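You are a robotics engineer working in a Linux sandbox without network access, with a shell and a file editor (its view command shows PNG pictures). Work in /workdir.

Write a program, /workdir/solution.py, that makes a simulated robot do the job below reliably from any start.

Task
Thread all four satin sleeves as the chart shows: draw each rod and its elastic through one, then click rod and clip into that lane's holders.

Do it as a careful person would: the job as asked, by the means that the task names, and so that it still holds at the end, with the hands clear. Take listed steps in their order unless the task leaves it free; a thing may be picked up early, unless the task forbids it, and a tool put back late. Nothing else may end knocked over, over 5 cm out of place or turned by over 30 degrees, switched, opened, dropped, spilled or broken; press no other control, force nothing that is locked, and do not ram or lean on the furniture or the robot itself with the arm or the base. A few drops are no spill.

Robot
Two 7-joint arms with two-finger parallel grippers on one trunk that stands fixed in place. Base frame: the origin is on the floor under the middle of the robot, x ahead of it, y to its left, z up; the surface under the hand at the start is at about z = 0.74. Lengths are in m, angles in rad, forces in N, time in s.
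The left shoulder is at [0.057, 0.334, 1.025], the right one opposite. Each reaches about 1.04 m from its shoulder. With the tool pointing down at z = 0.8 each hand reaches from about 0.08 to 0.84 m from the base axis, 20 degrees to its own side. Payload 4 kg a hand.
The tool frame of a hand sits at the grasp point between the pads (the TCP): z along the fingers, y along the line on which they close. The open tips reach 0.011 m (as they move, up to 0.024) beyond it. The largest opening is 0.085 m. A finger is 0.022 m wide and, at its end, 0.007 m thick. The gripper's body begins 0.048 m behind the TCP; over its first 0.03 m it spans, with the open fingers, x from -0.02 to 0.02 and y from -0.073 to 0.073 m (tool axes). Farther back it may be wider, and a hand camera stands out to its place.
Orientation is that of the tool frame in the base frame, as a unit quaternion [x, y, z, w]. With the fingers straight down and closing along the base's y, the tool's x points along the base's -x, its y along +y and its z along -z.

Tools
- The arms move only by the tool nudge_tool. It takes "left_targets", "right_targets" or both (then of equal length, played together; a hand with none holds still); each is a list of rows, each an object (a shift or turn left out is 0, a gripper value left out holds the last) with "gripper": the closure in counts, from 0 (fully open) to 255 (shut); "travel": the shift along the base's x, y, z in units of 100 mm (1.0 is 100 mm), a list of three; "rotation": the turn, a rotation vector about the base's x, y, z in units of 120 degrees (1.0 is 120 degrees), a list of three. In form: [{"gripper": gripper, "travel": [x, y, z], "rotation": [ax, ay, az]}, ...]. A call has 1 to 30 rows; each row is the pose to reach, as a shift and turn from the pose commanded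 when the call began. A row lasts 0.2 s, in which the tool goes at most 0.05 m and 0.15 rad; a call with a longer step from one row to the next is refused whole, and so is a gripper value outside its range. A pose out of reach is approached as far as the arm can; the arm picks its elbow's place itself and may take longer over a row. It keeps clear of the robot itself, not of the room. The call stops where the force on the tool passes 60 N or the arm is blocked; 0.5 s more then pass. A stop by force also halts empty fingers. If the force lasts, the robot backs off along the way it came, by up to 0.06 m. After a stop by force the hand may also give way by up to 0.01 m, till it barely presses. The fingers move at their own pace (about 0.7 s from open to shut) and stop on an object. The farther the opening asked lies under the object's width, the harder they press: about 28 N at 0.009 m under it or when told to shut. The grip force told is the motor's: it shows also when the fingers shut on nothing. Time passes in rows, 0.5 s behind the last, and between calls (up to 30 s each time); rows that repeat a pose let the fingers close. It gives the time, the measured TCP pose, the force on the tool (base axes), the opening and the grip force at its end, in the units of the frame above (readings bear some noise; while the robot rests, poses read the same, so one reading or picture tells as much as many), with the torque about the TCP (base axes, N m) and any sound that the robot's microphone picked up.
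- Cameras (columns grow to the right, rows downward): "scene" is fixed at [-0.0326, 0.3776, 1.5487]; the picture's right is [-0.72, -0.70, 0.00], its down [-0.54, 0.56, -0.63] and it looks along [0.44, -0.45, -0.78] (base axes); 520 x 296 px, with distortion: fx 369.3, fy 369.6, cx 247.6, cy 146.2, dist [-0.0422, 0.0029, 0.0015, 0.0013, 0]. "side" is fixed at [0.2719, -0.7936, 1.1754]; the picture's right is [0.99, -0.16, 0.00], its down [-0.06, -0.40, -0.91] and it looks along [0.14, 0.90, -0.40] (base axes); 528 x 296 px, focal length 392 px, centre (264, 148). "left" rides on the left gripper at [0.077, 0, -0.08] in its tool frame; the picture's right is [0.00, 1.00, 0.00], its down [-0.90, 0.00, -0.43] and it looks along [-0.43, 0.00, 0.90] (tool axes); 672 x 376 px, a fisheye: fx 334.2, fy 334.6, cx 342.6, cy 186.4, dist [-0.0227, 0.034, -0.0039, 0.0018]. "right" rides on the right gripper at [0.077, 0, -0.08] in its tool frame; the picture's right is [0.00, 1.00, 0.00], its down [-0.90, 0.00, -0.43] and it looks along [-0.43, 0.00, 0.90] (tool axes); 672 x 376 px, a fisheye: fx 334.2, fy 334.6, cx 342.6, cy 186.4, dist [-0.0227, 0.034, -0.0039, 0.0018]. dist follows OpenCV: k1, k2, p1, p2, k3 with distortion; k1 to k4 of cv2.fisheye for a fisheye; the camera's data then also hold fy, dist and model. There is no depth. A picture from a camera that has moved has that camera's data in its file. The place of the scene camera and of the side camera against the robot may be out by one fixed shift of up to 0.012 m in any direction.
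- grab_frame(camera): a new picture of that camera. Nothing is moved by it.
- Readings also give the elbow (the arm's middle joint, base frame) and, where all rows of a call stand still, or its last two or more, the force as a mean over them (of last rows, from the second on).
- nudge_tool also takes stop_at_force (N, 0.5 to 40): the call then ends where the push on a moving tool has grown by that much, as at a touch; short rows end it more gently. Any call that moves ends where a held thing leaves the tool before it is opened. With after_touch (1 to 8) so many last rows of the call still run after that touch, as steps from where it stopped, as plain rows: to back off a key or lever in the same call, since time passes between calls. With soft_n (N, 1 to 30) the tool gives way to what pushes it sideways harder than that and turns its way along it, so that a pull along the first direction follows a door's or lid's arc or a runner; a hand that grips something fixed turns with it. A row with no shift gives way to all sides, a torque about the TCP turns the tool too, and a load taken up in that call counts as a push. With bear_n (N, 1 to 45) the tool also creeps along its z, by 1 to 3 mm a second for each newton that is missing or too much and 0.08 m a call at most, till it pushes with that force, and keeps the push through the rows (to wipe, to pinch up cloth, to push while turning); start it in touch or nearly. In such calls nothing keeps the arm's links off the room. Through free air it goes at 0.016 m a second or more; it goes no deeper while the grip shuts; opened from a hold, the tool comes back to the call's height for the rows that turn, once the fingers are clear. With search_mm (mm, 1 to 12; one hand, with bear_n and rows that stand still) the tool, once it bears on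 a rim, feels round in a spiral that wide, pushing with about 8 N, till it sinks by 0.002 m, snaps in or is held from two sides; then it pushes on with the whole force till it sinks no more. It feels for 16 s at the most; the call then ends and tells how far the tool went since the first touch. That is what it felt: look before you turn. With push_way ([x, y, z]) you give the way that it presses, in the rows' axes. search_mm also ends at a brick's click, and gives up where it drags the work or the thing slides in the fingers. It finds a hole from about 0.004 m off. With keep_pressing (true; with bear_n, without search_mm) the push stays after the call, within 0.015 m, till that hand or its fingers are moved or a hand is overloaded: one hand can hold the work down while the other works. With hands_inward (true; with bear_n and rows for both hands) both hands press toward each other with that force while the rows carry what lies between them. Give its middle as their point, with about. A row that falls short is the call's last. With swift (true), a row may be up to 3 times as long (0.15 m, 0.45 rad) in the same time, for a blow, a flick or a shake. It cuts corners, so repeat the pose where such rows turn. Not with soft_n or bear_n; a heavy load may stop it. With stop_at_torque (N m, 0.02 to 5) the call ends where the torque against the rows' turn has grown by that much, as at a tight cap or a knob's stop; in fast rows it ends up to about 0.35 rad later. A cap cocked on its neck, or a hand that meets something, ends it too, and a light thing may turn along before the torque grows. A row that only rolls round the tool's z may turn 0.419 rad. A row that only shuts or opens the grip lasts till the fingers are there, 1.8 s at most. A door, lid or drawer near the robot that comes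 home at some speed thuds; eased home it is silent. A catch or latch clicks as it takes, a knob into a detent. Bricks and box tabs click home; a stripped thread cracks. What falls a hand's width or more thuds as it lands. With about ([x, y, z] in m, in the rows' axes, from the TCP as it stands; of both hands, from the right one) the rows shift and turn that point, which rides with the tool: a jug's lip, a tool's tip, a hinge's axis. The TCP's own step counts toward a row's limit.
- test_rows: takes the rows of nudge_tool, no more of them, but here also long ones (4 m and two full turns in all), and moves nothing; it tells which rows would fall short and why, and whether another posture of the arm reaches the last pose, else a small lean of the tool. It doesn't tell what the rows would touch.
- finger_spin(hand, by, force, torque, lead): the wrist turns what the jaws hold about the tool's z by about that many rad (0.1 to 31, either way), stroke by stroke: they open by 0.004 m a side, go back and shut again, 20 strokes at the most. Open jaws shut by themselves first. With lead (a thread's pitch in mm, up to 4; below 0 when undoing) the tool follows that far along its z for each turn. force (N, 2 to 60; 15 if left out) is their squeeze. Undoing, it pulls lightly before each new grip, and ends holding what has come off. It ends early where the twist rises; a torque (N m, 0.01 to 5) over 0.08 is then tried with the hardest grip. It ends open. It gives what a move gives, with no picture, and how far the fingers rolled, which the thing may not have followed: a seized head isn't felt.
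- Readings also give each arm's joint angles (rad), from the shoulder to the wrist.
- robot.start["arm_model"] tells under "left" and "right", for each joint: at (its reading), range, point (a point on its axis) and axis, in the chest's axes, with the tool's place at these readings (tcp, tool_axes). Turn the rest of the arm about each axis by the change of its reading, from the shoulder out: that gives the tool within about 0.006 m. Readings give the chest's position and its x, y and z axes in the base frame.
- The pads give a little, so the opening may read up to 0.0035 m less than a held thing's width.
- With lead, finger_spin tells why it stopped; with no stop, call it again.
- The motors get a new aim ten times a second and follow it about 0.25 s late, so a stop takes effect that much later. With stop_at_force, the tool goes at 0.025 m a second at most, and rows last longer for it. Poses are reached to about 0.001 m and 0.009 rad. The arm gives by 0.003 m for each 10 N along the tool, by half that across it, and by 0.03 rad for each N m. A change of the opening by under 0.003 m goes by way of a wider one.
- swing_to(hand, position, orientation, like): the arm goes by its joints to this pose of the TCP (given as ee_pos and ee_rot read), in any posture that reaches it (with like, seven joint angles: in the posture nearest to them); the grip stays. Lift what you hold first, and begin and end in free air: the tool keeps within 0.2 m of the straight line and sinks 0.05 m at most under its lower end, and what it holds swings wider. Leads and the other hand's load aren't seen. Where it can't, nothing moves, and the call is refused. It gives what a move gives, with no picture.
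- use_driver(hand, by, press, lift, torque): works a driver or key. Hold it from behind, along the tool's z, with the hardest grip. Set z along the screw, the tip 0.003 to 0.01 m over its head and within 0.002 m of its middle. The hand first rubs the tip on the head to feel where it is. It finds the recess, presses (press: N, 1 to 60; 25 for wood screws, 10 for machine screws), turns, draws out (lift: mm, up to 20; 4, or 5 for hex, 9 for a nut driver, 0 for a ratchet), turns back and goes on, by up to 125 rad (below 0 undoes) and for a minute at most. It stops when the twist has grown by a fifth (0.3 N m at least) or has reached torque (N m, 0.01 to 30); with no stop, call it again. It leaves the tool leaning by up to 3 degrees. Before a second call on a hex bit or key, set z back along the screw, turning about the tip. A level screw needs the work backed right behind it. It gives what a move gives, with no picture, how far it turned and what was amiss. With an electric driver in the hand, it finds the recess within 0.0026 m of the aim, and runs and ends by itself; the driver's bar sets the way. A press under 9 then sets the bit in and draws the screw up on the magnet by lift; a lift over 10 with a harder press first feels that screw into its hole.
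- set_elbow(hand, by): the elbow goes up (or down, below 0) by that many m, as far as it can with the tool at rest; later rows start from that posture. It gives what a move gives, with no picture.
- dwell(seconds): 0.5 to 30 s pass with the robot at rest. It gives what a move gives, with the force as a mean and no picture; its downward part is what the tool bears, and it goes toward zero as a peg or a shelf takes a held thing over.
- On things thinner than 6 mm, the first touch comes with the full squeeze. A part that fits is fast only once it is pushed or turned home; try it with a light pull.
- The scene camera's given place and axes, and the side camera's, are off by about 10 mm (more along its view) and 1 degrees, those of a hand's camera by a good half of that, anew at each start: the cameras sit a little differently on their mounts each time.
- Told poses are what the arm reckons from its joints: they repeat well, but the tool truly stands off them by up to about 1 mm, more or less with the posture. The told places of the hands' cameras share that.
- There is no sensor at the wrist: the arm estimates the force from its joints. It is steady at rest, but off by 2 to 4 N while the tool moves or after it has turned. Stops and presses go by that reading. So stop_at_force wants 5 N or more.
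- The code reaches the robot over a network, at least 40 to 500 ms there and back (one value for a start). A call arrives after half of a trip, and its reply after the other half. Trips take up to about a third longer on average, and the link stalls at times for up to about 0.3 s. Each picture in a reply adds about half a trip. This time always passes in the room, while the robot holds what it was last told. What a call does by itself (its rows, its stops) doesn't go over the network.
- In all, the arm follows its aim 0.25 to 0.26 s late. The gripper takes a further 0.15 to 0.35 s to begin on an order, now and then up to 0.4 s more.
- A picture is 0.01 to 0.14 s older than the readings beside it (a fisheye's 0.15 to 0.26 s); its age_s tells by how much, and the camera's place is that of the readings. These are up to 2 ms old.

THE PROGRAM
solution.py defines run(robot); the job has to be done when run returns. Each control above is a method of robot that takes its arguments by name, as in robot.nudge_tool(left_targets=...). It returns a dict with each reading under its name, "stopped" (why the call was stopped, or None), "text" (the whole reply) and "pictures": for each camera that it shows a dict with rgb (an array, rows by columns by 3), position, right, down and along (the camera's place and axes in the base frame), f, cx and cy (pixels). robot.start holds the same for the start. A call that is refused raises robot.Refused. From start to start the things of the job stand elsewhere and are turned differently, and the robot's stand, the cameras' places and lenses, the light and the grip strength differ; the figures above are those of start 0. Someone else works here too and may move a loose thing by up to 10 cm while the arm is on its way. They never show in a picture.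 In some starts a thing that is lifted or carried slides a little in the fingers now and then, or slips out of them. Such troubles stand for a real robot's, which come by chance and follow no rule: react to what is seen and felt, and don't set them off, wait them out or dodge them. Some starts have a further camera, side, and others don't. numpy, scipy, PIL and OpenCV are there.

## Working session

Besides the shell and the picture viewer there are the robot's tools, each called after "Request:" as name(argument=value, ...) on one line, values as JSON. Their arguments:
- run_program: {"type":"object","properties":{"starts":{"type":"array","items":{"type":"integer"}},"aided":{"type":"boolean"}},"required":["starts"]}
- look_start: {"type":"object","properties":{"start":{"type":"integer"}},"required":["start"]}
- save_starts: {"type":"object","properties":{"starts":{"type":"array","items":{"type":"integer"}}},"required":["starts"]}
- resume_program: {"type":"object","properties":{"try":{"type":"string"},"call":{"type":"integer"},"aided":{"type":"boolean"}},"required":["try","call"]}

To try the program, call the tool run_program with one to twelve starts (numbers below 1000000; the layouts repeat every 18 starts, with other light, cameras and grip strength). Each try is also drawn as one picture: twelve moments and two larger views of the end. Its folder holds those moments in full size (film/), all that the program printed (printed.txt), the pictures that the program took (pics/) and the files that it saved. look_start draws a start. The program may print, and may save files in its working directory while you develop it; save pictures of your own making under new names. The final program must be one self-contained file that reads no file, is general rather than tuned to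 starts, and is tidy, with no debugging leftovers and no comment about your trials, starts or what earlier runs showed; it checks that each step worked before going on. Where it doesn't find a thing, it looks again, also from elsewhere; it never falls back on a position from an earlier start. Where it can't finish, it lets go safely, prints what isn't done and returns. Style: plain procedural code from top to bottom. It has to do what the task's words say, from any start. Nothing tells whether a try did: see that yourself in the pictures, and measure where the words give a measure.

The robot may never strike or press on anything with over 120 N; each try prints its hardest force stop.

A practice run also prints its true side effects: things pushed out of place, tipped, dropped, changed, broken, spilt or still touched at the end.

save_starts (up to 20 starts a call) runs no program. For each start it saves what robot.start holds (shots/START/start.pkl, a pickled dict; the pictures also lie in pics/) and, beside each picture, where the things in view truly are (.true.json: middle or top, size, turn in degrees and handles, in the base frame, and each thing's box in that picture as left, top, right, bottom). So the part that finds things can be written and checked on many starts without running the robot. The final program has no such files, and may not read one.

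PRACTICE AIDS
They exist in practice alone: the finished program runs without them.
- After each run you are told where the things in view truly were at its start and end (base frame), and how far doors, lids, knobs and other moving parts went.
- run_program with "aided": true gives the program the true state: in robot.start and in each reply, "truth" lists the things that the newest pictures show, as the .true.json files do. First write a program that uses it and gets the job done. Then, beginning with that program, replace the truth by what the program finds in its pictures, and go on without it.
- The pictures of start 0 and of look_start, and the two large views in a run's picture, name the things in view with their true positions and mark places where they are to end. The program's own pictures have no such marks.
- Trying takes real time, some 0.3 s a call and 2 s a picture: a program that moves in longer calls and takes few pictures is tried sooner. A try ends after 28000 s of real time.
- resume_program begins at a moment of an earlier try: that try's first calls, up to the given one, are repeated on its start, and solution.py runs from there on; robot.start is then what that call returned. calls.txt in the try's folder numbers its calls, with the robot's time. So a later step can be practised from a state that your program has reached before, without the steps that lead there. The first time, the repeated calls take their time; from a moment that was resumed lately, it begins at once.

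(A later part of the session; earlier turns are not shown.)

```bash
cd /workdir; cat src/d_clip.py src/e_rod.py; cat dev/trace.py dev/ed.py dev/lg.sh dev/stub.py
```

```text
# ---------------------------------------------------------------- the clips: model and fit
# The clip frame has its origin under the middle of the mouth: a runs back toward the handles,
# b across the clip and c up from the base. The base is the one long face that shows no wires.

CLIP_CORNERS = np.array([[a, b, c] for a, c in ((0, 0), (0.024, 0), (0.0185, 0.0195), (0, 0.004))
                         for b in (-0.0205, 0.0205)])
CLIP_MIDDLE = np.array([0.0135, 0, 0.0069])
CLIP_FLIP = Rotation.from_rotvec(np.pi * unit(np.array([21.25, 0, 7.75]))).as_matrix()
CLIP_FACES = np.unique(ConvexHull(CLIP_CORNERS).equations.round(6), axis=0)
CLIP_TOUCH = np.abs(CLIP_CORNERS @ CLIP_FACES[:, :3].T + CLIP_FACES[:, 3]) < 1e-5
CLIP_EDGES = np.array([(i, j, *np.flatnonzero(CLIP_TOUCH[i] & CLIP_TOUCH[j])) for i in range(8) for j in range(i)
                       if np.count_nonzero(CLIP_TOUCH[i] & CLIP_TOUCH[j]) == 2])
PATCH_STEP, PATCH_HALF = 0.0004, 200
RANDOM = np.random.default_rng(0)


def wire_points(bends, count):
    """Evenly spaced points on both legs of a handle, from its bends in mm."""
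    bends = np.array(bends) / 1000
    run = np.concatenate([[0], np.cumsum(np.linalg.norm(np.diff(bends, axis=0), axis=1))])
    leg = np.stack([np.interp((np.arange(count) + 0.5) / count * run[-1], run, column) for column in bends.T], 1)
    return np.vstack([leg, leg * [1, -1, 1]])


CLIP_WIRES = np.vstack([
    wire_points([(0.6, 8, 6), (23, 2.8, 26), (31, 6.5, 33), (36, 5.5, 37.3), (38.5, 0, 39.3)], 14),
    wire_points([(25, 3.7, 1), (30.5, 2.8, 1), (41.5, 6.5, 1), (48, 5.5, 1), (51, 0, 1)], 7)])


def make_patch(view, target):
    """An undistorted cut-out round a place, with maps of what is dark and of what is a bright wire."""
    along = unit(target - view["place"])
    right = unit(np.cross(view["axes"][:, 1], along))
    axes = np.stack([right, np.cross(along, right), along], 1)
    steps = np.arange(-PATCH_HALF, PATCH_HALF + 1) * PATCH_STEP
    pixels = project(view, target + steps[None, :, None] * axes[:, 0] + steps[:, None, None] * axes[:, 1])
    log, free = sample(view["log"], pixels), (sample(view["free"], pixels) > 0.99).astype(np.float32)
    bright, cord = log.max(2), sample(view["cord"], pixels)
    level = np.percentile(bright[free > 0], 65) if free.any() else 0.0
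    dark = np.clip((level - cv2.morphologyEx(bright, cv2.MORPH_OPEN, disc(5)) - 0.2) / 1.1, 0, 1).astype(np.float32)
    ridge = cv2.morphologyEx(log[..., 1], cv2.MORPH_TOPHAT, disc(5))
    wire = np.clip((ridge - 0.04) / (0.22 + 0.6 * dark), 0, 1) * (1 - cv2.dilate(cord, disc(2)))
    maps = {blur: np.dstack([cv2.GaussianBlur(dark, (0, 0), blur),
                             cv2.GaussianBlur(cv2.dilate(wire, disc(blur - 1)), (0, 0), blur), free])
            for blur in (1, 2, 4, 6)}
    return {"place": view["place"], "axes": axes, "maps": maps, "log": log,
            "focal": np.linalg.norm(target - view["place"]) / PATCH_STEP}


def patch_pixels(patch, turns, middles, points):
    """Where points of the clip fall in a patch, for many poses of the clip."""
    local = (points - CLIP_MIDDLE).astype(np.float32) @ (turns.transpose(0, 2, 1) @ patch["axes"]).astype(np.float32)
    local += ((middles - patch["place"]) @ patch["axes"]).astype(np.float32)[:, None]
    return local[..., :2] * (np.float32(patch["focal"]) / local[..., 2:]) + PATCH_HALF


def clip_scores(patches, turns, middles, blur):
    """For many poses, how well the body's outline and the wires match, each from about 0 to 1."""
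    sums = np.zeros((4, len(turns)))
    for patch in patches:
        eye = np.einsum("nij,ni->nj", turns, patch["place"] - middles) + CLIP_MIDDLE
        above = eye @ CLIP_FACES[:, :3].T + CLIP_FACES[:, 3]
        corners = patch_pixels(patch, turns, middles, CLIP_CORNERS)
        first, run = corners[:, CLIP_EDGES[:, 0]], corners[:, CLIP_EDGES[:, 1]] - corners[:, CLIP_EDGES[:, 0]]
        length = np.hypot(run[..., 0], run[..., 1]) + 1e-6
        normals = run[..., ::-1] * np.float32([1, -1])
        normals *= (np.sign(((first - corners.mean(1, keepdims=True)) * normals).sum(2)) * (1 + blur) / length)[..., None]
        points = first[:, :, None] + run[:, :, None] * np.float32([[0.14], [0.38], [0.62], [0.86]])
        inner, outer = (sample(patch["maps"][blur], points + side * normals[:, :, None]) for side in (-1, 1))
        on_outline = above[:, CLIP_EDGES[:, 2]] * above[:, CLIP_EDGES[:, 3]] < 0
        weights = (length * on_outline)[..., None] * inner[..., 2] * outer[..., 2]
        sums[0] += (weights * np.tanh((inner[..., 0] - outer[..., 0]) / 0.35)).sum((1, 2))
        sums[1] += weights.sum((1, 2))

        clear = (CLIP_WIRES @ CLIP_FACES[:, :3].T + CLIP_FACES[:, 3]).astype(np.float32)
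        slope = above.astype(np.float32)[:, None] - clear + 1e-9
        crossing = -clear / slope
        hidden = np.where(slope < 0, crossing, 0).max(2) < np.where(slope > 0, crossing, 1).min(2)
        wires = sample(patch["maps"][blur], patch_pixels(patch, turns, middles, CLIP_WIRES))
        weights = ~hidden * wires[..., 2]
        sums[2] += (weights * (wires[..., 1] - 0.3)).sum(1)
        sums[3] += wires[..., 2].sum(1)
    return sums[0] / (sums[1] + 200), sums[2] / (sums[3] + 10) / 0.55


def rest_heights(turns):
    """How high the middle of a clip lies over what it rests on."""
    return -(turns[:, 2] @ (np.vstack([CLIP_CORNERS, CLIP_WIRES]) - CLIP_MIDDLE).T).min(1)


def refine_clip(patches, turns, middles, stages, floor=None):
    """Improve poses by random steps that get finer, keeping fewer and fewer of the best."""
    def match(blur):
        afloat = 0 if floor is None else np.abs(middles[:, 2] - rest_heights(turns) - floor)
        return sum(clip_scores(patches, turns, middles, blur)) - 12 * np.clip(afloat - 0.003, 0, 0.025)

    for keep, flip, tries, blur, spread in stages:
        best = np.argsort(-match(blur))[:keep]
        turns, middles = turns[best], middles[best]
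        if flip:
            turns, middles = np.vstack([turns, turns @ CLIP_FLIP]), np.vstack([middles, middles])
        for _ in range(4):
            noise = RANDOM.normal(size=(len(turns), tries, 6)) * RANDOM.uniform(0.2, 1, (len(turns), tries, 1)) * spread
            noise[:, 0] = 0
            noise = noise.reshape(-1, 6)
            turns = Rotation.from_rotvec(noise[:, :3] * 60).as_matrix() @ np.repeat(turns, tries, 0)
            middles = np.repeat(middles, tries, 0) + noise[:, 3:]
            scores = match(blur).reshape(-1, tries)
            best = scores.argmax(1) + tries * np.arange(len(scores))
            turns, middles = turns[best], middles[best]
    best = match(1).argmax()
    outline_match, wire_match = clip_scores(patches, turns, middles, 1)
    return SimpleNamespace(axes=turns[best], middle=middles[best], origin=middles[best] - turns[best] @ CLIP_MIDDLE,
                           outline=outline_match[best], wires=wire_match[best])


FINE_STAGES = ((10, True, 40, 2, 0.0012), (4, False, 100, 1, 0.0006), (2, False, 150, 1, 0.0003))


def clip_turns(pitches, count):
    """Random orientations of a clip that lies with its mouth raised by about one of these angles (degrees)."""
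    angles = np.stack([RANDOM.uniform(0, 360, count), RANDOM.choice(pitches, count), np.zeros(count)], 1)
    return Rotation.from_euler("ZYX", angles + RANDOM.normal(size=(count, 3)) * 5, degrees=True).as_matrix()


def fit_clip(views, sights, floor):
    """The pose of the clip whose body lies on these lines of sight, given as (camera's place, point)."""
    turns = np.vstack([clip_turns([0, 108, -139], 1500), Rotation.random(3500, random_state=RANDOM).as_matrix()])
    places, points = np.array(sights)[RANDOM.integers(len(sights), size=len(turns))].transpose(1, 0, 2)
    heights = floor + rest_heights(turns) + RANDOM.exponential(0.002, len(turns))
    middles = places + (points - places) * ((heights - places[:, 2]) / (points - places)[:, 2])[:, None]
    patches = [make_patch(view, middles.mean(0)) for view in views]
    stages = ((250, False, 10, 6, 0.004), (40, True, 25, 4, 0.0025)) + FINE_STAGES
    return refine_clip(patches, turns, middles, stages, floor)


def refit_clip(views, origin, axes):
    """The pose of a clip that is about where it is expected."""
    middle = origin + axes @ CLIP_MIDDLE
    patches = [make_patch(view, middle) for view in views]
    noise = RANDOM.normal(size=(600, 6)) * RANDOM.uniform(0, 1, (600, 1)) * 0.004
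    turns = Rotation.from_rotvec(noise[:, :3] * 60).as_matrix() @ axes
    stages = ((20, False, 30, 4, 0.002), (8, False, 60, 2, 0.0012)) + FINE_STAGES[1:]
    return refine_clip(patches, turns, middle + noise[:, 3:], stages)


def is_clip(clip):
    return clip is not None and clip.outline > 0.15 and (clip.outline + clip.wires > 0.75 or clip.outline > 0.55)


# ---------------------------------------------------------------- plan views and the rods
# A rod is known by its two ends, the tail (with the eye and the elastic) and the nose.

PLAN_STEP, PLAN_HALF, PLAN_Z = 0.001, 400, TABLE_Z + BOARD_THICK + 0.004


def make_plan(view):
    """The view laid flat on the board's plane, with maps of thin metal, elastic and dark bodies."""
    if "plan" not in view:
        along = view["axes"][:, 2]
        middle = view["place"] + along * (PLAN_Z - view["place"][2]) / min(along[2], -0.5)
        steps = np.arange(-PLAN_HALF, PLAN_HALF + 1) * PLAN_STEP
        points = np.stack(np.meshgrid(middle[0] + steps, middle[1] + steps, [PLAN_Z]), -1)[:, :, 0]
        pixels = project(view, points)
        sharp = np.linalg.norm(np.gradient(pixels, axis=0), axis=2) + np.linalg.norm(np.gradient(pixels, axis=1), axis=2)
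        free = (sample(view["free"], pixels) > 0.99) & (sharp > 0.9)
        log, blue = sample(view["log"], pixels), sample(view["blue"], pixels)
        bright = log.mean(2)
        usual_bright = cv2.medianBlur(np.clip(bright * 70 - 140, 0, 255).astype(np.uint8), 19) / 70 + 2
        usual_blue = cv2.medianBlur(np.clip(blue * 100 + 128, 0, 255).astype(np.uint8), 19) / 100 - 1.28
        warm = np.clip(-usual_blue / 0.15 - 0.7, 0, 1)
        metal = warm * (blue - usual_blue - 0.05) / 0.3 + (1 - warm) * (np.abs(bright - usual_bright) - 0.02) / 0.16
        cord = sample(view["cord"], pixels)
        metal = np.clip(metal, 0, 1) * (1 - cv2.dilate(cord, disc(1)))
        level = np.percentile(log.max(2)[free], 60)
        shade = level - cv2.morphologyEx(log.max(2), cv2.MORPH_OPEN, disc(2))
        dark = (shade > 0.6) & (blue < 0.3) & (blue > np.where(shade > 0.9, -0.5, -0.3))
        dark = cv2.morphologyEx(dark.astype(np.uint8), cv2.MORPH_OPEN, disc(4))
        view["plan"] = SimpleNamespace(
            place=view["place"], middle=middle, points=points, dark=dark * free, cord=cord * free,
            ground=np.dstack([usual_bright, usual_blue, free]).astype(np.float32),
            maps=np.dstack([cv2.GaussianBlur(metal, (0, 0), 1), cv2.GaussianBlur(cv2.dilate(cord, disc(1)), (0, 0), 1.5),
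                            free]).astype(np.float32))
    return view["plan"]


def plan_pixels(plan, points):
    scale = (plan.place[2] - PLAN_Z) / (plan.place[2] - points[..., 2:])
    return (plan.place[:2] + (points[..., :2] - plan.place[:2]) * scale - plan.middle[:2]) / PLAN_STEP + PLAN_HALF


def rod_scores(plans, tails, ways):
    """For many rods, given by tail and direction, how well the shaft and how well the ends match."""
    across = unit(np.cross(ways, [0, 0, 1]))[:, None]
    sums = np.zeros((6, len(tails)))

    def read(image, plan, reaches, aside=0.0):
        return sample(image, plan_pixels(plan, tails[:, None] + ways[:, None] * reaches[:, None] + aside * across))

    shaft = np.linspace(0.012, ROD_LENGTH - 0.004, 16)
    for plan in plans:
        on, left, right = (read(plan.maps, plan, shaft, aside) for aside in (0, -0.007, 0.007))
        grounds = read(plan.ground, plan, shaft, -0.008) - read(plan.ground, plan, shaft, 0.008)
        edge = np.clip(np.abs(grounds[..., :2]).sum(2) / 0.3 - 0.3, 0, 1)
        seen = on[..., 2] * left[..., 2] * right[..., 2]
        sums[0] += (seen * (on[..., 0] - 0.4 * (left[..., 0] + right[..., 0]) - 0.6 * edge - 0.2 * on[..., 1])).sum(1)
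        sums[1] += seen.sum(1)
        tail = read(plan.maps, plan, np.array([-0.02, -0.012, -0.005, -0.002, 0.005, 0.01, 0.016]))
        ring = sum(read(plan.maps, plan, np.array([0.005]), aside)[:, 0, 0] for aside in (-0.003, 0.003))
        seen = tail[..., 2].min(1)
        sums[2] += seen * (tail[..., 1] @ [0, 0, 0.3, 0.5, -0.2, -0.2, -0.1] + 0.4 * ring
                           + tail[..., 0] @ [-0.3, -0.3, 0, 0, -0.6, 0.2, 0.3])
        sums[3] += seen
        nose = read(plan.maps, plan, ROD_LENGTH + np.array([-0.006, -0.002, 0.002, 0.006, 0.014, 0.022]))
        seen = nose[..., 2].min(1)
        sums[4] += seen * (nose[..., 0] @ [0.5, 0.5, -0.3, -0.3, -0.2, -0.2])
        sums[5] += seen
    return sums[0] / (sums[1] + 4), 0.6 * sums[2] / (sums[3] + 0.3) + 0.4 * sums[4] / (sums[5] + 0.3)


def rod_match(plans, tails, ways):
    shaft, ends = rod_scores(plans, tails, ways)
    return shaft + 0.4 * ends - 0.5 * np.abs(ways[:, 2])


def refine_rod(plans, tails, ways):
    """The best rod near these guesses."""
    for stage, (keep, spread) in enumerate(((6, 0.004), (4, 0.003), (2, 0.002), (8, 0.002), (4, 0.002), (2, 0.001), (2, 0.0005))):
        if stage == 3:
            best = rod_match(plans, tails, ways).argmax()
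            slid = tails[best] + np.arange(-0.06, 0.06, 0.002)[:, None] * ways[best]
            tails, ways = np.vstack([slid, slid + ways[best] * ROD_LENGTH]), np.repeat([ways[best], -ways[best]], len(slid), 0)
        best = np.argsort(-rod_match(plans, tails, ways))[:keep]
        noise = RANDOM.normal(size=(2, keep, 120, 3)) * RANDOM.uniform(0.1, 1, (keep, 120, 1)) * spread
        noise[:, :, 0] = 0
        middles = (tails + ways * ROD_LENGTH / 2)[best, None] + noise[0]
        ways = unit(ways[best, None] + noise[1] * 10).reshape(-1, 3)
        tails = middles.reshape(-1, 3) - ways * ROD_LENGTH / 2
    best = rod_match(plans, tails, ways).argmax()
    shaft, ends = rod_scores(plans, tails[best, None], ways[best, None])
    return SimpleNamespace(tail=tails[best], way=ways[best], nose=tails[best] + ways[best] * ROD_LENGTH,
                           shaft=shaft[0], ends=ends[0])


def gap_to_rod(points, rod):
    """The level distance of points from a rod."""
    reach = np.clip((points - rod.tail) @ rod.way, 0, ROD_LENGTH)
    return np.linalg.norm((points - rod.tail - reach[..., None] * rod.way)[..., :2], axis=-1)


def find_rods(views):
    """All rods in the views, best match first. Each starts where an elastic does."""
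    plans, guesses = [make_plan(view) for view in views], []
    angles = np.radians(np.arange(0, 360, 2.0))
    fan = np.stack([np.cos(angles), np.sin(angles), 0 * angles], 1)
    for plan in plans:
        near_metal = cv2.dilate(plan.maps[..., 0], disc(9)) > 0.5
        starts = plan.points[::2, ::2][((plan.cord > 0.5) & near_metal)[::2, ::2]]
        starts = starts[RANDOM.permutation(len(starts))[:1200]]
        tails, ways = np.repeat(starts, len(fan), 0), np.tile(fan, (len(starts), 1))
        quick = sample(plan.maps[..., 0].copy(), plan_pixels(plan, tails[:, None] + ways[:, None] * np.linspace(0.02, 0.14, 7)[:, None]))
        best = np.argsort(-quick.mean(1))[:8000]
        tails, ways = tails[best], ways[best]
        scores = rod_match([plan], tails, ways)
        while len(scores) and scores.max() > 0.35:
            best = scores.argmax()
            guesses.append((scores[best], plan, tails[best], ways[best]))
            offsets = tails + ways * ROD_LENGTH / 2 - tails[best] - ways[best] * ROD_LENGTH / 2
            scores[(np.linalg.norm(offsets, axis=1) < 0.03) & (ways @ ways[best] > 0.97)] = 0
    rods = []
    for _, plan, tail, way in sorted(guesses, key=lambda guess: -guess[0])[:24]:
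        heights = TABLE_Z + np.arange(0.0025, 0.04, 0.003)
        tails = plan.place + (tail - plan.place) * ((plan.place[2] - heights) / (plan.place[2] - PLAN_Z))[:, None]
        rods.append(refine_rod(plans, tails, np.tile(way, (len(tails), 1))))
    found = []
    for rod in sorted(rods, key=lambda rod: -rod.shaft - rod.ends):
        shaft = np.linspace(rod.tail, rod.nose, 10)
        if rod.shaft > 0.3 and rod.ends > 0.25 and all(np.mean(gap_to_rod(shaft, other) < 0.004) < 0.35 for other in found):
            found.append(rod)
    return found


def cord_on_rod(views, rod):
    """Whether an elastic lies across the rod's shaft."""
    shaft = rod.tail + np.arange(0.02, ROD_LENGTH - 0.004, 0.002)[:, None] * rod.way
    maps = np.array([sample(view["plan"].maps, plan_pixels(view["plan"], shaft)) for view in views])
    return np.max((maps[..., 1] * maps[..., 2]).sum(0) / (maps[..., 2].sum(0) + 0.2)) > 0.55


def find_nose(views, jig, lane):
    """The rod that sticks out of the tube's far end, or None."""
    exit_place = np.array([LANE_U[lane], TUBE_END_V, TUBE_REST_W])
    lengths, sides = (grid.ravel() for grid in np.meshgrid(np.arange(0.012, ROD_LENGTH, 0.0005), np.linspace(-0.06, 0.06, 7)))
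    droops = np.where(lengths > ROD_LENGTH / 2, -0.15, 0)
    ways = unit(np.stack([sides, -np.ones_like(sides), droops], 1)) @ turn_z(jig[3]).T
    noses = to_base(jig, exit_place) + ways * lengths[:, None]
    shafts = noses[:, None] - ways[:, None] * (np.linspace(0.05, 0.8, 8) * lengths[:, None])[..., None]
    tips = noses[:, None] + ways[:, None] * np.array([-0.004, -0.0015, 0.0015, 0.004])[:, None]
    scores = np.zeros(len(noses))
    for view in views:
        plan = make_plan(view)
        scores += sample(plan.maps, plan_pixels(plan, shafts))[..., 0].mean(1) / len(views)
        scores += sample(plan.maps, plan_pixels(plan, tips))[..., 0] @ [0.5, 0.5, -0.5, -0.5] / len(views)
    best = (scores - np.abs(sides)).argmax()
    if scores[best] < 0.8:
        return None
    return SimpleNamespace(nose=noses[best], way=ways[best], tail=noses[best] - ways[best] * ROD_LENGTH, shaft=scores[best])


def dark_points(view, jig):
    """The places in the plan that show a dark body, but for the chart's foot."""
    plan = make_plan(view)
    points = plan.points[plan.dark > 0]
    u, v, _ = to_jig(jig, points).T
    return points[(u < BOARD_HALF[0] - 0.004) | (v > 0.3)]


def floor_under(jig, place):
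    """The height of the board or of the table under a place."""
    return jig[2] if np.all(np.abs(to_jig(jig, place)[:2]) < BOARD_HALF + 0.012) else TABLE_Z


def find_clip(views, jig, near, within, others):
    """The clip whose dark body is nearest to a place, or None. Bodies at the other places come last."""
    spots = [dark_points(view, jig) for view in views]
    spots = [view["place"] + (points - view["place"]) * (view["place"][2] - near[2]) / (view["place"][2] - PLAN_Z)
             for view, points in zip(views, spots)]
    points = np.vstack(spots)
    costs = np.linalg.norm(points - near, axis=1)
    if len(others):
        costs += 0.08 * (cKDTree(others[:, :2]).query(points[:, :2])[0] < 0.012)
    for _ in range(3):
        if not len(points) or costs.min() > within:
            break
        sights = []
        for view, seen in zip(views, spots):
            spot = points[costs.argmin()]
            if len(seen) and np.linalg.norm(seen - spot, axis=1).min() < 0.025:
                for _ in range(5):
                    spot = seen[np.linalg.norm(seen - spot, axis=1) < 0.03].mean(0)
                sights.append((view["place"], spot))
        clip = fit_clip(views, sights, floor_under(jig, sights[0][1]))
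        if is_clip(clip) or clip.outline > 0.33:
            return clip
        costs[np.linalg.norm(points - points[costs.argmin()], axis=1) < 0.04] = np.inf
    return None


# ---- development tracing (not part of the final program)
import pickle, time, builtins, functools
_play = play
_log = open('log.txt', 'w')
def say(*a):
    builtins.print(*a, file=_log, flush=True)
def print(*a):
    say('PRINT', *a); builtins.print(*a)
TRACE = {'n': 0, 'cell': None, 'truth': None}
def _things(reply):
    t = reply.get('truth'); return t['things'] if isinstance(t, dict) else t
def mm(p): return (np.asarray(p) * 1000).round(1).tolist()
def J(p): return mm(to_jig(TRACE['cell'].jig, p))
def play(cell, paths, openings=None, **options):
    TRACE['cell'] = cell
    out = _play(cell, paths, openings, **options)
    o = cell.reading
    extra = [l for l in o['text'].split('\n') if not l.startswith(('left_', 'right_', 'chest', 'time_s')) and 'allow a turn' not in l and 'so far' not in l and not l.startswith('stopped')]
    for h in paths:
        p = np.array(o[h + '_ee_pos'])
        say('   .', o['time_s'], h[0], J(p) if cell.jig is not None else p, np.degrees(cell.pose[h][3:]).round(0).tolist(), 'F', o[h + '_ft_force'], 'w', o[h + '_width'], 'e', round(to_jig(cell.jig, o[h + '_elbow'])[1], 2) if cell.jig is not None else 0, out or '', extra or '')
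    return out
def look(cell, hand):
    reply = cell.robot.grab_frame(camera=hand)
    view = mount(make_view(reply["pictures"][hand], hand, cell.reading), cell.errors[hand])
    view['truth'] = _things(reply); view['id'] = TRACE['n']
    if view['truth']: TRACE['truth'] = view['truth']
    d = {k: v for k, v in view.items() if k not in ('log', 'free')}; d['jig'] = cell.jig; d['errors'] = cell.errors; d['time'] = cell.reading['time_s']; d['tint'] = cell.tint[hand]
    pickle.dump(d, open('v%03d.pkl' % TRACE['n'], 'wb'))
    say('   . view', TRACE['n'], hand)
    TRACE['n'] += 1
    view["free"] = free_mask(view)
    return view if cell.jig is None else mark_colours(view, cell.jig, cell.tint[hand])
def _near(name, p):
    T = [t for t in TRACE['truth'] or [] if t['name'] == name]
    return min(T, key=lambda t: np.linalg.norm(np.array(t['centre']) - p)) if T else None
def _show(x):
    if isinstance(x, (list, tuple)): return '[' + ', '.join(s for s in map(_show, x) if s) + ']'
    if isinstance(x, dict): return ''
    if isinstance(x, SimpleNamespace) and hasattr(x, 'nose'):
        c = (x.tail + x.nose) / 2; t = _near('jig rod', c)
        s = 'rod %s>%s %.2f %.2f' % (J(x.tail), J(x.nose), x.shaft, getattr(x, 'ends', 0))
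        return s + (' err %s yaw %.1f' % (mm(c - t['centre']), near_angle(np.arctan2(x.way[1], x.way[0]) - np.radians(t['yaw']), 0) * 57.3) if t else '')
    if isinstance(x, SimpleNamespace) and hasattr(x, 'tail_v'):
        t = _near('jig rod', to_base(TRACE['cell'].jig, (to_jig(TRACE['cell'].jig, TRACE['cell'].pose['right'][:3])[0] + 0.025, HOLDER_V, 0.018)))
        return 'eye off %.1f roll %.0f %s' % ((x.tail_v - SEATED_TAIL_V) * 1000, x.flats * 45, x.scores.round(2)) + (' true %s off %.1f tilt %s' % (J(t['centre']), J(t['centre'])[1] + 175.5, t['tilt']) if t else '')
    if isinstance(x, SimpleNamespace) and hasattr(x, 'wires'):
        c = x.origin + x.axes @ [0.0255, 0, 0.0195]; t = _near('stop clip', c)
        s = 'clip %s yaw %.0f tilt %.0f sc %.2f %.2f' % (J(x.origin), np.degrees(np.arctan2(-x.axes[1, 0], -x.axes[0, 0])), np.degrees(np.arccos(x.axes[2, 2])), x.outline, x.wires)
        return s + (' err %s true %s %s' % (mm(c - t['centre']), t['yaw'], t['tilt']) if t else '')
    return str(np.round(x, 4).tolist()) if isinstance(x, (float, np.ndarray, np.floating)) else str(x)
def _wrap(name, show):
    f = globals()[name]
    def g(*a, **k):
        if not show: say('>', name, *[_show(x) for x in a[1:] if isinstance(x, (int, float, tuple))])
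        out = f(*a, **k)
        if show: say('  =', name, _show(out if name != 'fit_jig' else (mm(out[0]), out[2])))
        return out
    globals()[name] = g
for _n in ('find_rods', 'inspect_rod', 'fit_clip', 'refit_clip', 'find_nose', 'landing_place', 'turning_place', 'clear_reach', 'fit_jig', 'cord_on_rod', 'find_eye'): _wrap(_n, True)
for _n in ('feed_rod', 'grip_rod', 'land_clip', 'push_clip_over', 'turn_clip', 'push_rod_on', 'draw_back', 'push_rod_in', 'take_clip', 'take_nose', 'draw_through', 'lay_rod', 'roll_rod', 'press_rod', 'press_clip', 'recover'): _wrap(_n, False)
import re
def sub(f, a, b):
    s = open(f).read(); assert s.count(a) == 1, (f, a, s.count(a)); open(f, 'w').write(s.replace(a, b))
def subdef(f, name, new):
    s = open(f).read(); m = re.search(r'^def %s\(.*?(?=^\n\n|\Z)' % name, s, re.S | re.M); assert m, name
    new = new.strip('\n') + '\n' if new.strip() else ''
    open(f, 'w').write(s[:m.start()] + new + s[m.end() + (0 if new else 2):])
A, B, C, D, E, F, G, H, I, J = ('/workdir/src/' + n + '.py' for n in 'a_head b_camera c_jig d_clip e_rod f_eye g_motion h_survey i_feed j_finish'.split())
#!/bin/bash
# lg.sh run [start] [from-pattern] [lines] : condensed log
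for f in /workdir/runs/$1_start${2:-*}/log.txt; do echo "== $f"; grep -v '^   \. [0-9]' $f | grep -v '\. view\|cord_on_rod\|find_rods\|clear_reach\|landing_place\|fit_jig\|^> grip_rod\|^> land_clip\|^> push_rod\|^> recover' | sed -n "/${3:-.}/,\$p" | head -${4:-200} | cut -c1-${W:-140}; done
"""stub.py run_dir... : prints a resume_cell(robot) with the calibration of these runs (chosen by the start's time)"""
import sys,pickle,glob
import numpy as np
out={}
for a in sys.argv[1:]:
    r,call=a.split(':')
    t=float([l for l in open(r+'/calls.txt') if l.split()[0]==call][0].split()[1])
    V=[pickle.load(open(f,'rb')) for f in sorted(glob.glob(r+'/v*.pkl'))]
    V=[v for v in V if v['time']<=t+0.01]
    tint={v['hand']:v['tint'] for v in V[10:]}; tint.setdefault('right',tint['left'])
    out[t]=(V[-1]['jig'].tolist(),{h:e.tolist() for h,e in V[-1]['errors'].items()},tint)
print('''
STUBS = %r
def resume_cell(robot):
    jig, errors, tint = STUBS[min(STUBS, key=lambda t: abs(t - robot.start['time_s']))]
    cell = SimpleNamespace(robot=robot, reading=robot.start, jig=np.array(jig), jig_lost=False, sounds="", failed_grips=[], dropped=set(), clipped_lanes=[], other_clips=np.zeros((0, 3)), other_rods=np.zeros((0, 3)), rod_drawn=False, rod_laid=False, stage='loose',
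                           pose={hand: measured_pose(robot.start, hand) for hand in HANDS},
                           errors={h: np.array(e) for h, e in errors.items()}, tint=tint, grip={hand: None for hand in HANDS})
    TRACE['cell'] = cell
    return cell
''' % out)
```

```bash
cd /workdir; cat src/b_camera.py src/c_jig.py
```

```text
# ---------------------------------------------------------------- hand cameras

def unit(vector):
    return vector / np.maximum(np.linalg.norm(vector, axis=-1, keepdims=True), 1e-12)


def make_view(picture, hand, reading):
    """A hand camera's picture with its told place and the mask of what the fingers leave free."""
    left, _, right = np.linalg.svd(np.array([picture["right"], picture["down"], picture["along"]], float).T)
    view = {"rgb": picture["rgb"], "hand": hand, "told_place": np.array(picture["position"], float),
            "told_axes": left @ right, "focal": np.array([picture["f"], picture["fy"]]),
            "centre": np.array([picture["cx"], picture["cy"]]), "dist": np.array(picture["dist"], float),
            "tcp": np.array(reading[hand + "_ee_pos"], float),
            "tool": Rotation.from_quat(reading[hand + "_ee_rot"]).as_matrix(),
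            "width": reading[hand + "_width"]}
    view["log"] = np.log(cv2.GaussianBlur(view["rgb"].astype(np.float32), (0, 0), 0.7) + 8)
    return view


def mount(view, error):
    """Correct the view's place by the camera's mounting error (shift and turn in its own axes)."""
    view["place"] = view["told_place"] + view["told_axes"] @ error[:3]
    view["axes"] = view["told_axes"] @ Rotation.from_rotvec(error[3:]).as_matrix()
    return view


def lens_stretch(view, angle):
    k, square = view["dist"], angle * angle
    return 1 + square * (k[0] + square * (k[1] + square * (k[2] + square * k[3])))


def project(view, points):
    local = (points - view["place"]) @ view["axes"]
    radius = np.maximum(np.hypot(local[..., 0], local[..., 1]), 1e-9)
    angle = np.minimum(np.arctan2(radius, local[..., 2]), 1.6)
    return local[..., :2] * (angle * lens_stretch(view, angle) / radius)[..., None] * view["focal"] + view["centre"]


def rays(view, pixels):
    flat = (pixels - view["centre"]) / view["focal"]
    angle = radius = np.maximum(np.hypot(flat[..., 0], flat[..., 1]), 1e-9)
    for _ in range(6):
        angle = radius / lens_stretch(view, angle)
    local = np.concatenate([flat * (np.sin(angle) / radius)[..., None], np.cos(angle)[..., None]], -1)
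    return local @ view["axes"].T


def sample(image, pixels, outside=0.0):
    """Bilinear values of an image at an array of (column, row) places."""
    flat = np.asarray(pixels, np.float32).reshape(-1, 2)
    count = len(flat)
    flat = np.concatenate([flat, np.zeros((1024 - count % 1024, 2), np.float32)]).reshape(-1, 1024, 2)
    values = cv2.remap(image, flat, None, cv2.INTER_LINEAR, borderValue=[outside] * 3)
    return values.reshape((-1,) + image.shape[2:])[:count].reshape(np.shape(pixels)[:-1] + image.shape[2:])


def disc(radius):
    return cv2.getStructuringElement(cv2.MORPH_ELLIPSE, (2 * radius + 1, 2 * radius + 1))


def box(x0, x1, y0, y1, z0, z1):
    return np.array(list(itertools.product((x0, x1), (y0, y1), (z0, z1))), float)


def finger_parts(width):
    """Convex hulls round pads, finger backs and links, in the tool frame."""
    half = width / 2
    tip = 0.011 + 0.013 * np.sqrt(max(0.0, 1 - (width / 0.086) ** 2))
    parts = []
    for side in (-1, 1):
        pad = box(-0.012, 0.012, half - 0.001, half + 0.009, tip - 0.038, tip + 0.001)
        back = np.vstack([box(-0.009, 0.009, half, half + 0.012, tip - 0.012, tip - 0.010),
                          box(-0.009, 0.009, half, half + 0.018, tip - 0.045, tip - 0.035)])
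        links = np.vstack([box(-0.020, 0.020, half + 0.001, half + 0.033, tip - 0.050, tip - 0.038),
                           box(-0.020, 0.020, 0.008, 0.073, -0.095, -0.075)])
        parts += [part * [1, side, 1] for part in (pad, back, links)]
    return parts


def outline(view, corners):
    """The picture polygon of a convex body."""
    first, second = np.triu_indices(len(corners), 1)
    points = np.vstack([corners[first] + (corners[second] - corners[first]) * t for t in np.linspace(0, 1, 5)])
    return cv2.convexHull(np.round(np.clip(project(view, points), -4000, 4000)).astype(np.int32))


def free_mask(view, margin=2):
    """1 where the picture shows the room, 0 on the fingers, the border and the lens's dark corners."""
    height, width = view["rgb"].shape[:2]
    columns, rows = np.meshgrid(np.arange(width), np.arange(height))
    radius = np.hypot((columns - view["centre"][0]) / view["focal"][0], (rows - view["centre"][1]) / view["focal"][1])
    mask = (radius < 1.04).astype(np.uint8)
    for part in finger_parts(view["width"]):
        cv2.fillConvexPoly(mask, outline(view, part @ view["tool"].T + view["tcp"]), 0)
    kernel = np.ones((2 * margin + 1, 2 * margin + 1), np.uint8)
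    return cv2.erode(mask, kernel, borderValue=0).astype(np.float32)


# ---------------------------------------------------------------- the jig: model, search and fit

def prism(profile, v0, v1):
    return np.array([[u, v, w] for u, w in profile for v in (v0, v1)])


def cylinder(u, w, radius, v0, v1, sides=12):
    angles = np.arange(sides) * 2 * np.pi / sides
    return prism(zip(u + radius * np.cos(angles), w + radius * np.sin(angles)), v0, v1)


def jig_parts():
    """The jig as named convex parts, in the jig frame."""
    parts = [("board", box(-BOARD_HALF[0], BOARD_HALF[0], -BOARD_HALF[1], BOARD_HALF[1], -BOARD_THICK, 0))]
    for colour, u in zip(LANE_COLOURS, LANE_U):
        tray = u + TRAY_DU
        shapes = [box(u - 0.0034, u + 0.0034, -0.324, 0.058, 0, 0.0002),
                  box(u - 0.0143, u + 0.0143, -0.3385, -0.31, 0, 0.0002),
                  box(u - 0.0085, u + 0.0085, HOLDER_V - 0.016, HOLDER_V + 0.016, 0, 0.0155),
                  box(tray - 0.0246, tray + 0.0246, TRAY_V - 0.0151, TRAY_V + 0.0151, 0, TRAY_FLOOR_W)]
        for side in (-1, 1):
            jaw = ((0.003, 0.0155), (0.0085, 0.0155), (0.009, HOLDER_TOP_W), (0.006, HOLDER_TOP_W), (0.003, 0.019))
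            shapes.append(prism([(u + side * du, w) for du, w in jaw], HOLDER_V - 0.016, HOLDER_V + 0.016))
            shapes.append(box(tray + side * 0.021, tray + side * 0.0246, TRAY_V - 0.0151, TRAY_V + 0.0151, 0, 0.0098))
        parts += [(colour, shape) for shape in shapes]
        parts += [("tube", cylinder(u, TUBE_W, 0.0145, 0.026, TUBE_MOUTH_V)),
                  ("tube", cylinder(u, TUBE_W, 0.0103, TUBE_END_V, 0.026)),
                  ("tube", box(u - 0.008, u + 0.008, 0.028, TUBE_MOUTH_V, 0, TUBE_W)),
                  ("sleeve", np.vstack([cylinder(u, TUBE_W, 0.0225, -0.018, 0.012),
                                        cylinder(u, TUBE_W, 0.0145, -0.034, 0.027)]))]
        parts += [("cradle", box(u - 0.009, u + 0.009, v - 0.004, v + 0.004, 0, 0.0175)) for v in CRADLE_V]
    return [(name, corners, ConvexHull(corners).equations) for name, corners in parts]


JIG_PARTS = jig_parts()
JIG_NAMES = np.array([part[0] for part in JIG_PARTS] + ["none"])


def turn_z(angle):
    return np.array([[np.cos(angle), -np.sin(angle), 0], [np.sin(angle), np.cos(angle), 0], [0, 0, 1]])


def to_base(jig, points):
    """jig is (x, y, z, yaw) of the jig frame in the base frame."""
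    return np.asarray(points, float) @ turn_z(jig[3]).T + jig[:3]


def to_jig(jig, points):
    return (np.asarray(points, float) - jig[:3]) @ turn_z(jig[3])


def first_hit(origin, directions, hulls):
    """For each ray the index of the first convex hull that it meets (-1 for none) and the distance."""
    nearest, index = np.full(len(directions), np.inf), np.full(len(directions), -1)
    for number, planes in enumerate(hulls):
        slope = directions @ planes[:, :3].T
        reach = -(planes[:, :3] @ origin + planes[:, 3]) / np.where(np.abs(slope) < 1e-12, 1e-12, slope)
        enter = np.where(slope < 0, reach, 0).max(1)
        hit = (enter <= np.where(slope >= 0, reach, np.inf).min(1)) & (enter < nearest)
        nearest[hit], index[hit] = enter[hit], number
    return index, nearest


def colour_feature(log, name):
    """A value that is higher on the named colour than on what surrounds it."""
    red, green, blue = log[..., 0], log[..., 1], log[..., 2]
    return {"red": red - green, "yellow": 0.8 * (green - blue), "blue": 0.6 * (blue - red),
            "white": 1.5 * (blue - red), "board": 1.2 * (red - blue)}[name]


def find_jig(views):
    """Rough jig pose from the red, yellow and blue markings, or None."""
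    step = 0.003
    xs, ys = np.meshgrid(np.arange(-0.05, 1.0, step), np.arange(-0.9, 0.7, step), indexing="ij")
    plane = np.stack([xs, ys, np.full_like(xs, TABLE_Z + BOARD_THICK + 0.003)], -1)
    evidence = np.zeros((3,) + xs.shape, np.float32)
    for view in views:
        pixels = project(view, plane)
        for layer, (colour, level) in zip(evidence, (("red", 0.65), ("yellow", 0.8), ("blue", 0.4))):
            mask = (colour_feature(view["log"], colour) > level) * free_mask(view)
            np.maximum(layer, sample(mask, pixels), out=layer)
    evidence = [cv2.GaussianBlur(layer, (0, 0), 1.5) for layer in evidence]
    best_score, best = 0.0, None
    for yaw in np.radians(np.arange(-20, 20.1, 1.0)):
        scores = []
        for layer, colour in zip(evidence, LANE_COLOURS):
            template = np.zeros((181, 261), np.float32)
            for name, corners, _ in JIG_PARTS:
                if name == colour:
                    cells = (corners @ turn_z(yaw).T)[:, 1::-1] / step + [130, 90]
                    cv2.fillConvexPoly(template, cv2.convexHull(np.round(cells).astype(np.int32)), 1)
            scores.append(np.maximum(cv2.filter2D(layer, -1, template / template.sum(), borderType=0), 0))
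        score = sum(np.sqrt(score) for score in scores) / 3
        row, column = np.unravel_index(score.argmax(), score.shape)
        if score[row, column] > best_score:
            best_score = score[row, column]
            best = np.array([xs[row, column], ys[row, column], TABLE_Z + BOARD_THICK, yaw])
    return best if best_score > 0.4 else None


def jig_edges(view, jig):
    """Points on the outlines of the board and of its coloured parts that the view should show."""
    origin = to_jig(jig, view["place"])
    points, tangents, owners = [], [], []
    for name, corners, _ in JIG_PARTS:
        if name in LANE_COLOURS or name == "board":
            offsets = corners - origin
            ring = corners[ConvexHull(offsets[:, :2] / -offsets[:, 2:]).vertices]
            for start, end in zip(ring, np.roll(ring, -1, 0)):
                length = np.linalg.norm(end - start)
                count = int(length / (0.004 if length < 0.06 else 0.01))
                points += [start + (end - start) * (i + 0.5) / count for i in range(count)]
                tangents += [(end - start) / length] * count
                owners += [name] * count
    points, owners = np.array(points), np.array(owners)
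    pixels = project(view, to_base(jig, points))
    along = unit(project(view, to_base(jig, points + 1e-4 * np.array(tangents))) - pixels)
    normals = np.stack([-along[:, 1], along[:, 0]], 1)
    keep = sample(free_mask(view, 5), pixels) > 0.99
    points, owners, pixels, normals = points[keep], owners[keep], pixels[keep], normals[keep]
    hulls = [part[2] for part in JIG_PARTS]
    inner, outer, farther = (JIG_NAMES[first_hit(origin, rays(view, pixels + shift * normals) @ turn_z(jig[3]), hulls)[0]]
                             for shift in (-0.5, 0.7, 3.0))
    beyond = np.where(owners == "board", "none", "board")
    keep = (inner == owners) & (outer == beyond) & (farther == beyond)
    return points[keep], pixels[keep], normals[keep], owners[keep]


def measure_edges(view, pixels, normals, owners, reach):
    """How far along its normal each edge truly lies (pixels); nan where none is seen."""
    steps = np.arange(-reach - 3, reach + 3.01, 0.5)
    lines = pixels[:, None] + steps[None, :, None] * normals[:, None]
    colours, logs = sample(view["rgb"].astype(np.float32), lines), sample(view["log"], lines)
    shifts = np.full(len(pixels), np.nan)
    for i, name in enumerate(owners):
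        feature = colour_feature(logs[i], name)
        drop = feature[3:-9] - feature[9:-3]
        k = drop.argmax()
        if drop[k] > 0.25:
            piece = colours[i, k + 1:k + 12] - colours[i, k + 11]
            inside = np.clip(piece @ piece[0] / (piece[0] @ piece[0] + 1e-6), 0, 1)
            shifts[i] = steps[k + 1] + 0.5 * (inside.sum() - 0.5)
    return shifts


def softened(gaps, scale):
    """Residuals whose squares grow only slowly beyond the scale, so that outliers count for little."""
    return np.sign(gaps) * scale * np.sqrt(np.log1p((gaps / scale) ** 2))


def fit_jig(views, jig, errors, reaches, calibrate):
    """Fit the jig pose, and with calibrate the cameras' mounting errors too, to the views' edges.

    Returns the pose, the errors and the share of the expected edges that was found in place.
    """
    start = np.concatenate([jig] + [errors[hand] for hand in HANDS])
    leeway = np.array(([1, 1, 0.0003, 1] if calibrate else [0.001, 0.001, 0.00003, 0.002]) + ([0.004] * 3 + [0.008] * 3) * 2)
    free = 16 if calibrate else 4
    values, share = start.copy(), 0.0

    def unpack(x):
        x = np.concatenate([x, start[free:]])
        return x[:4], {"left": x[4:10], "right": x[10:16]}

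    for reach in reaches:
        jig, errors = unpack(values[:free])
        found, expected = [], 0
        for view in views:
            points, pixels, normals, owners = jig_edges(mount(view, errors[view["hand"]]), jig)
            shifts = measure_edges(view, pixels, normals, owners, reach)
            seen = np.isfinite(shifts)
            expected += len(points)
            found.append((points[seen], (pixels + shifts[:, None] * normals)[seen], normals[seen]))

        def misfit(x):
            pose, mounts = unpack(x)
            gaps = [((project(mount(view, mounts[view["hand"]]), to_base(pose, points)) - targets) * normals).sum(1)
                    for view, (points, targets, normals) in zip(views, found)]
            return np.concatenate([softened(np.concatenate(gaps), scale), (x - start[:free]) / leeway[:free]])

        scale = max(0.6, reach / 5)
        result = least_squares(misfit, values[:free], x_scale=1e-3, max_nfev=15)
        values[:free] = result.x
        share = np.count_nonzero(np.abs(result.fun[:-free]) < softened(1.5, scale)) / max(expected, 40)
    jig, errors = unpack(values[:free])
    for view in views:
        mount(view, errors[view["hand"]])
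    return jig, errors, share



def camera_tint(view, jig):
    """How much too blue the camera shows things, judged by the bare board."""
    us, vs = np.meshgrid(np.linspace(-0.15, 0.15, 30), np.linspace(-0.34, 0.34, 60))
    pixels = project(view, to_base(jig, np.stack([us, vs, 0 * us], -1)))
    logs = sample(view["log"], pixels)[sample(view["free"], pixels) > 0.99]
    return float(np.median(logs[:, 2] - logs[:, 0]) - BOARD_BLUENESS)


def mark_colours(view, jig, tint):
    """Add to the view how blue it is everywhere, where that blue is an elastic's, and where stripes might pass for metal."""
    view["blue"] = view["log"][..., 2] - view["log"][..., 0] - tint
    blue_parts, stripes = np.zeros((2,) + view["blue"].shape, np.uint8)
    for name, corners, _ in JIG_PARTS:
        if name == "blue":
            cv2.fillConvexPoly(blue_parts, outline(view, to_base(jig, corners)), 1)
        if name in ("blue", "white") and corners[:, 2].max() < 0.001:
            sides = np.linspace(corners[[0, 4]], corners[[2, 6]], 30)
            border = project(view, to_base(jig, np.vstack([sides[:, 0], sides[::-1, 1]])))
            cv2.fillPoly(stripes, [np.round(border).astype(np.int32)], 1)
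    view["cord"] = np.clip((view["blue"] - 0.11) / 0.12, 0, 1) * (cv2.dilate(blue_parts, disc(3)) == 0)
    view["painted"] = cv2.dilate(stripes, disc(2)).astype(np.float32)
    return view
```

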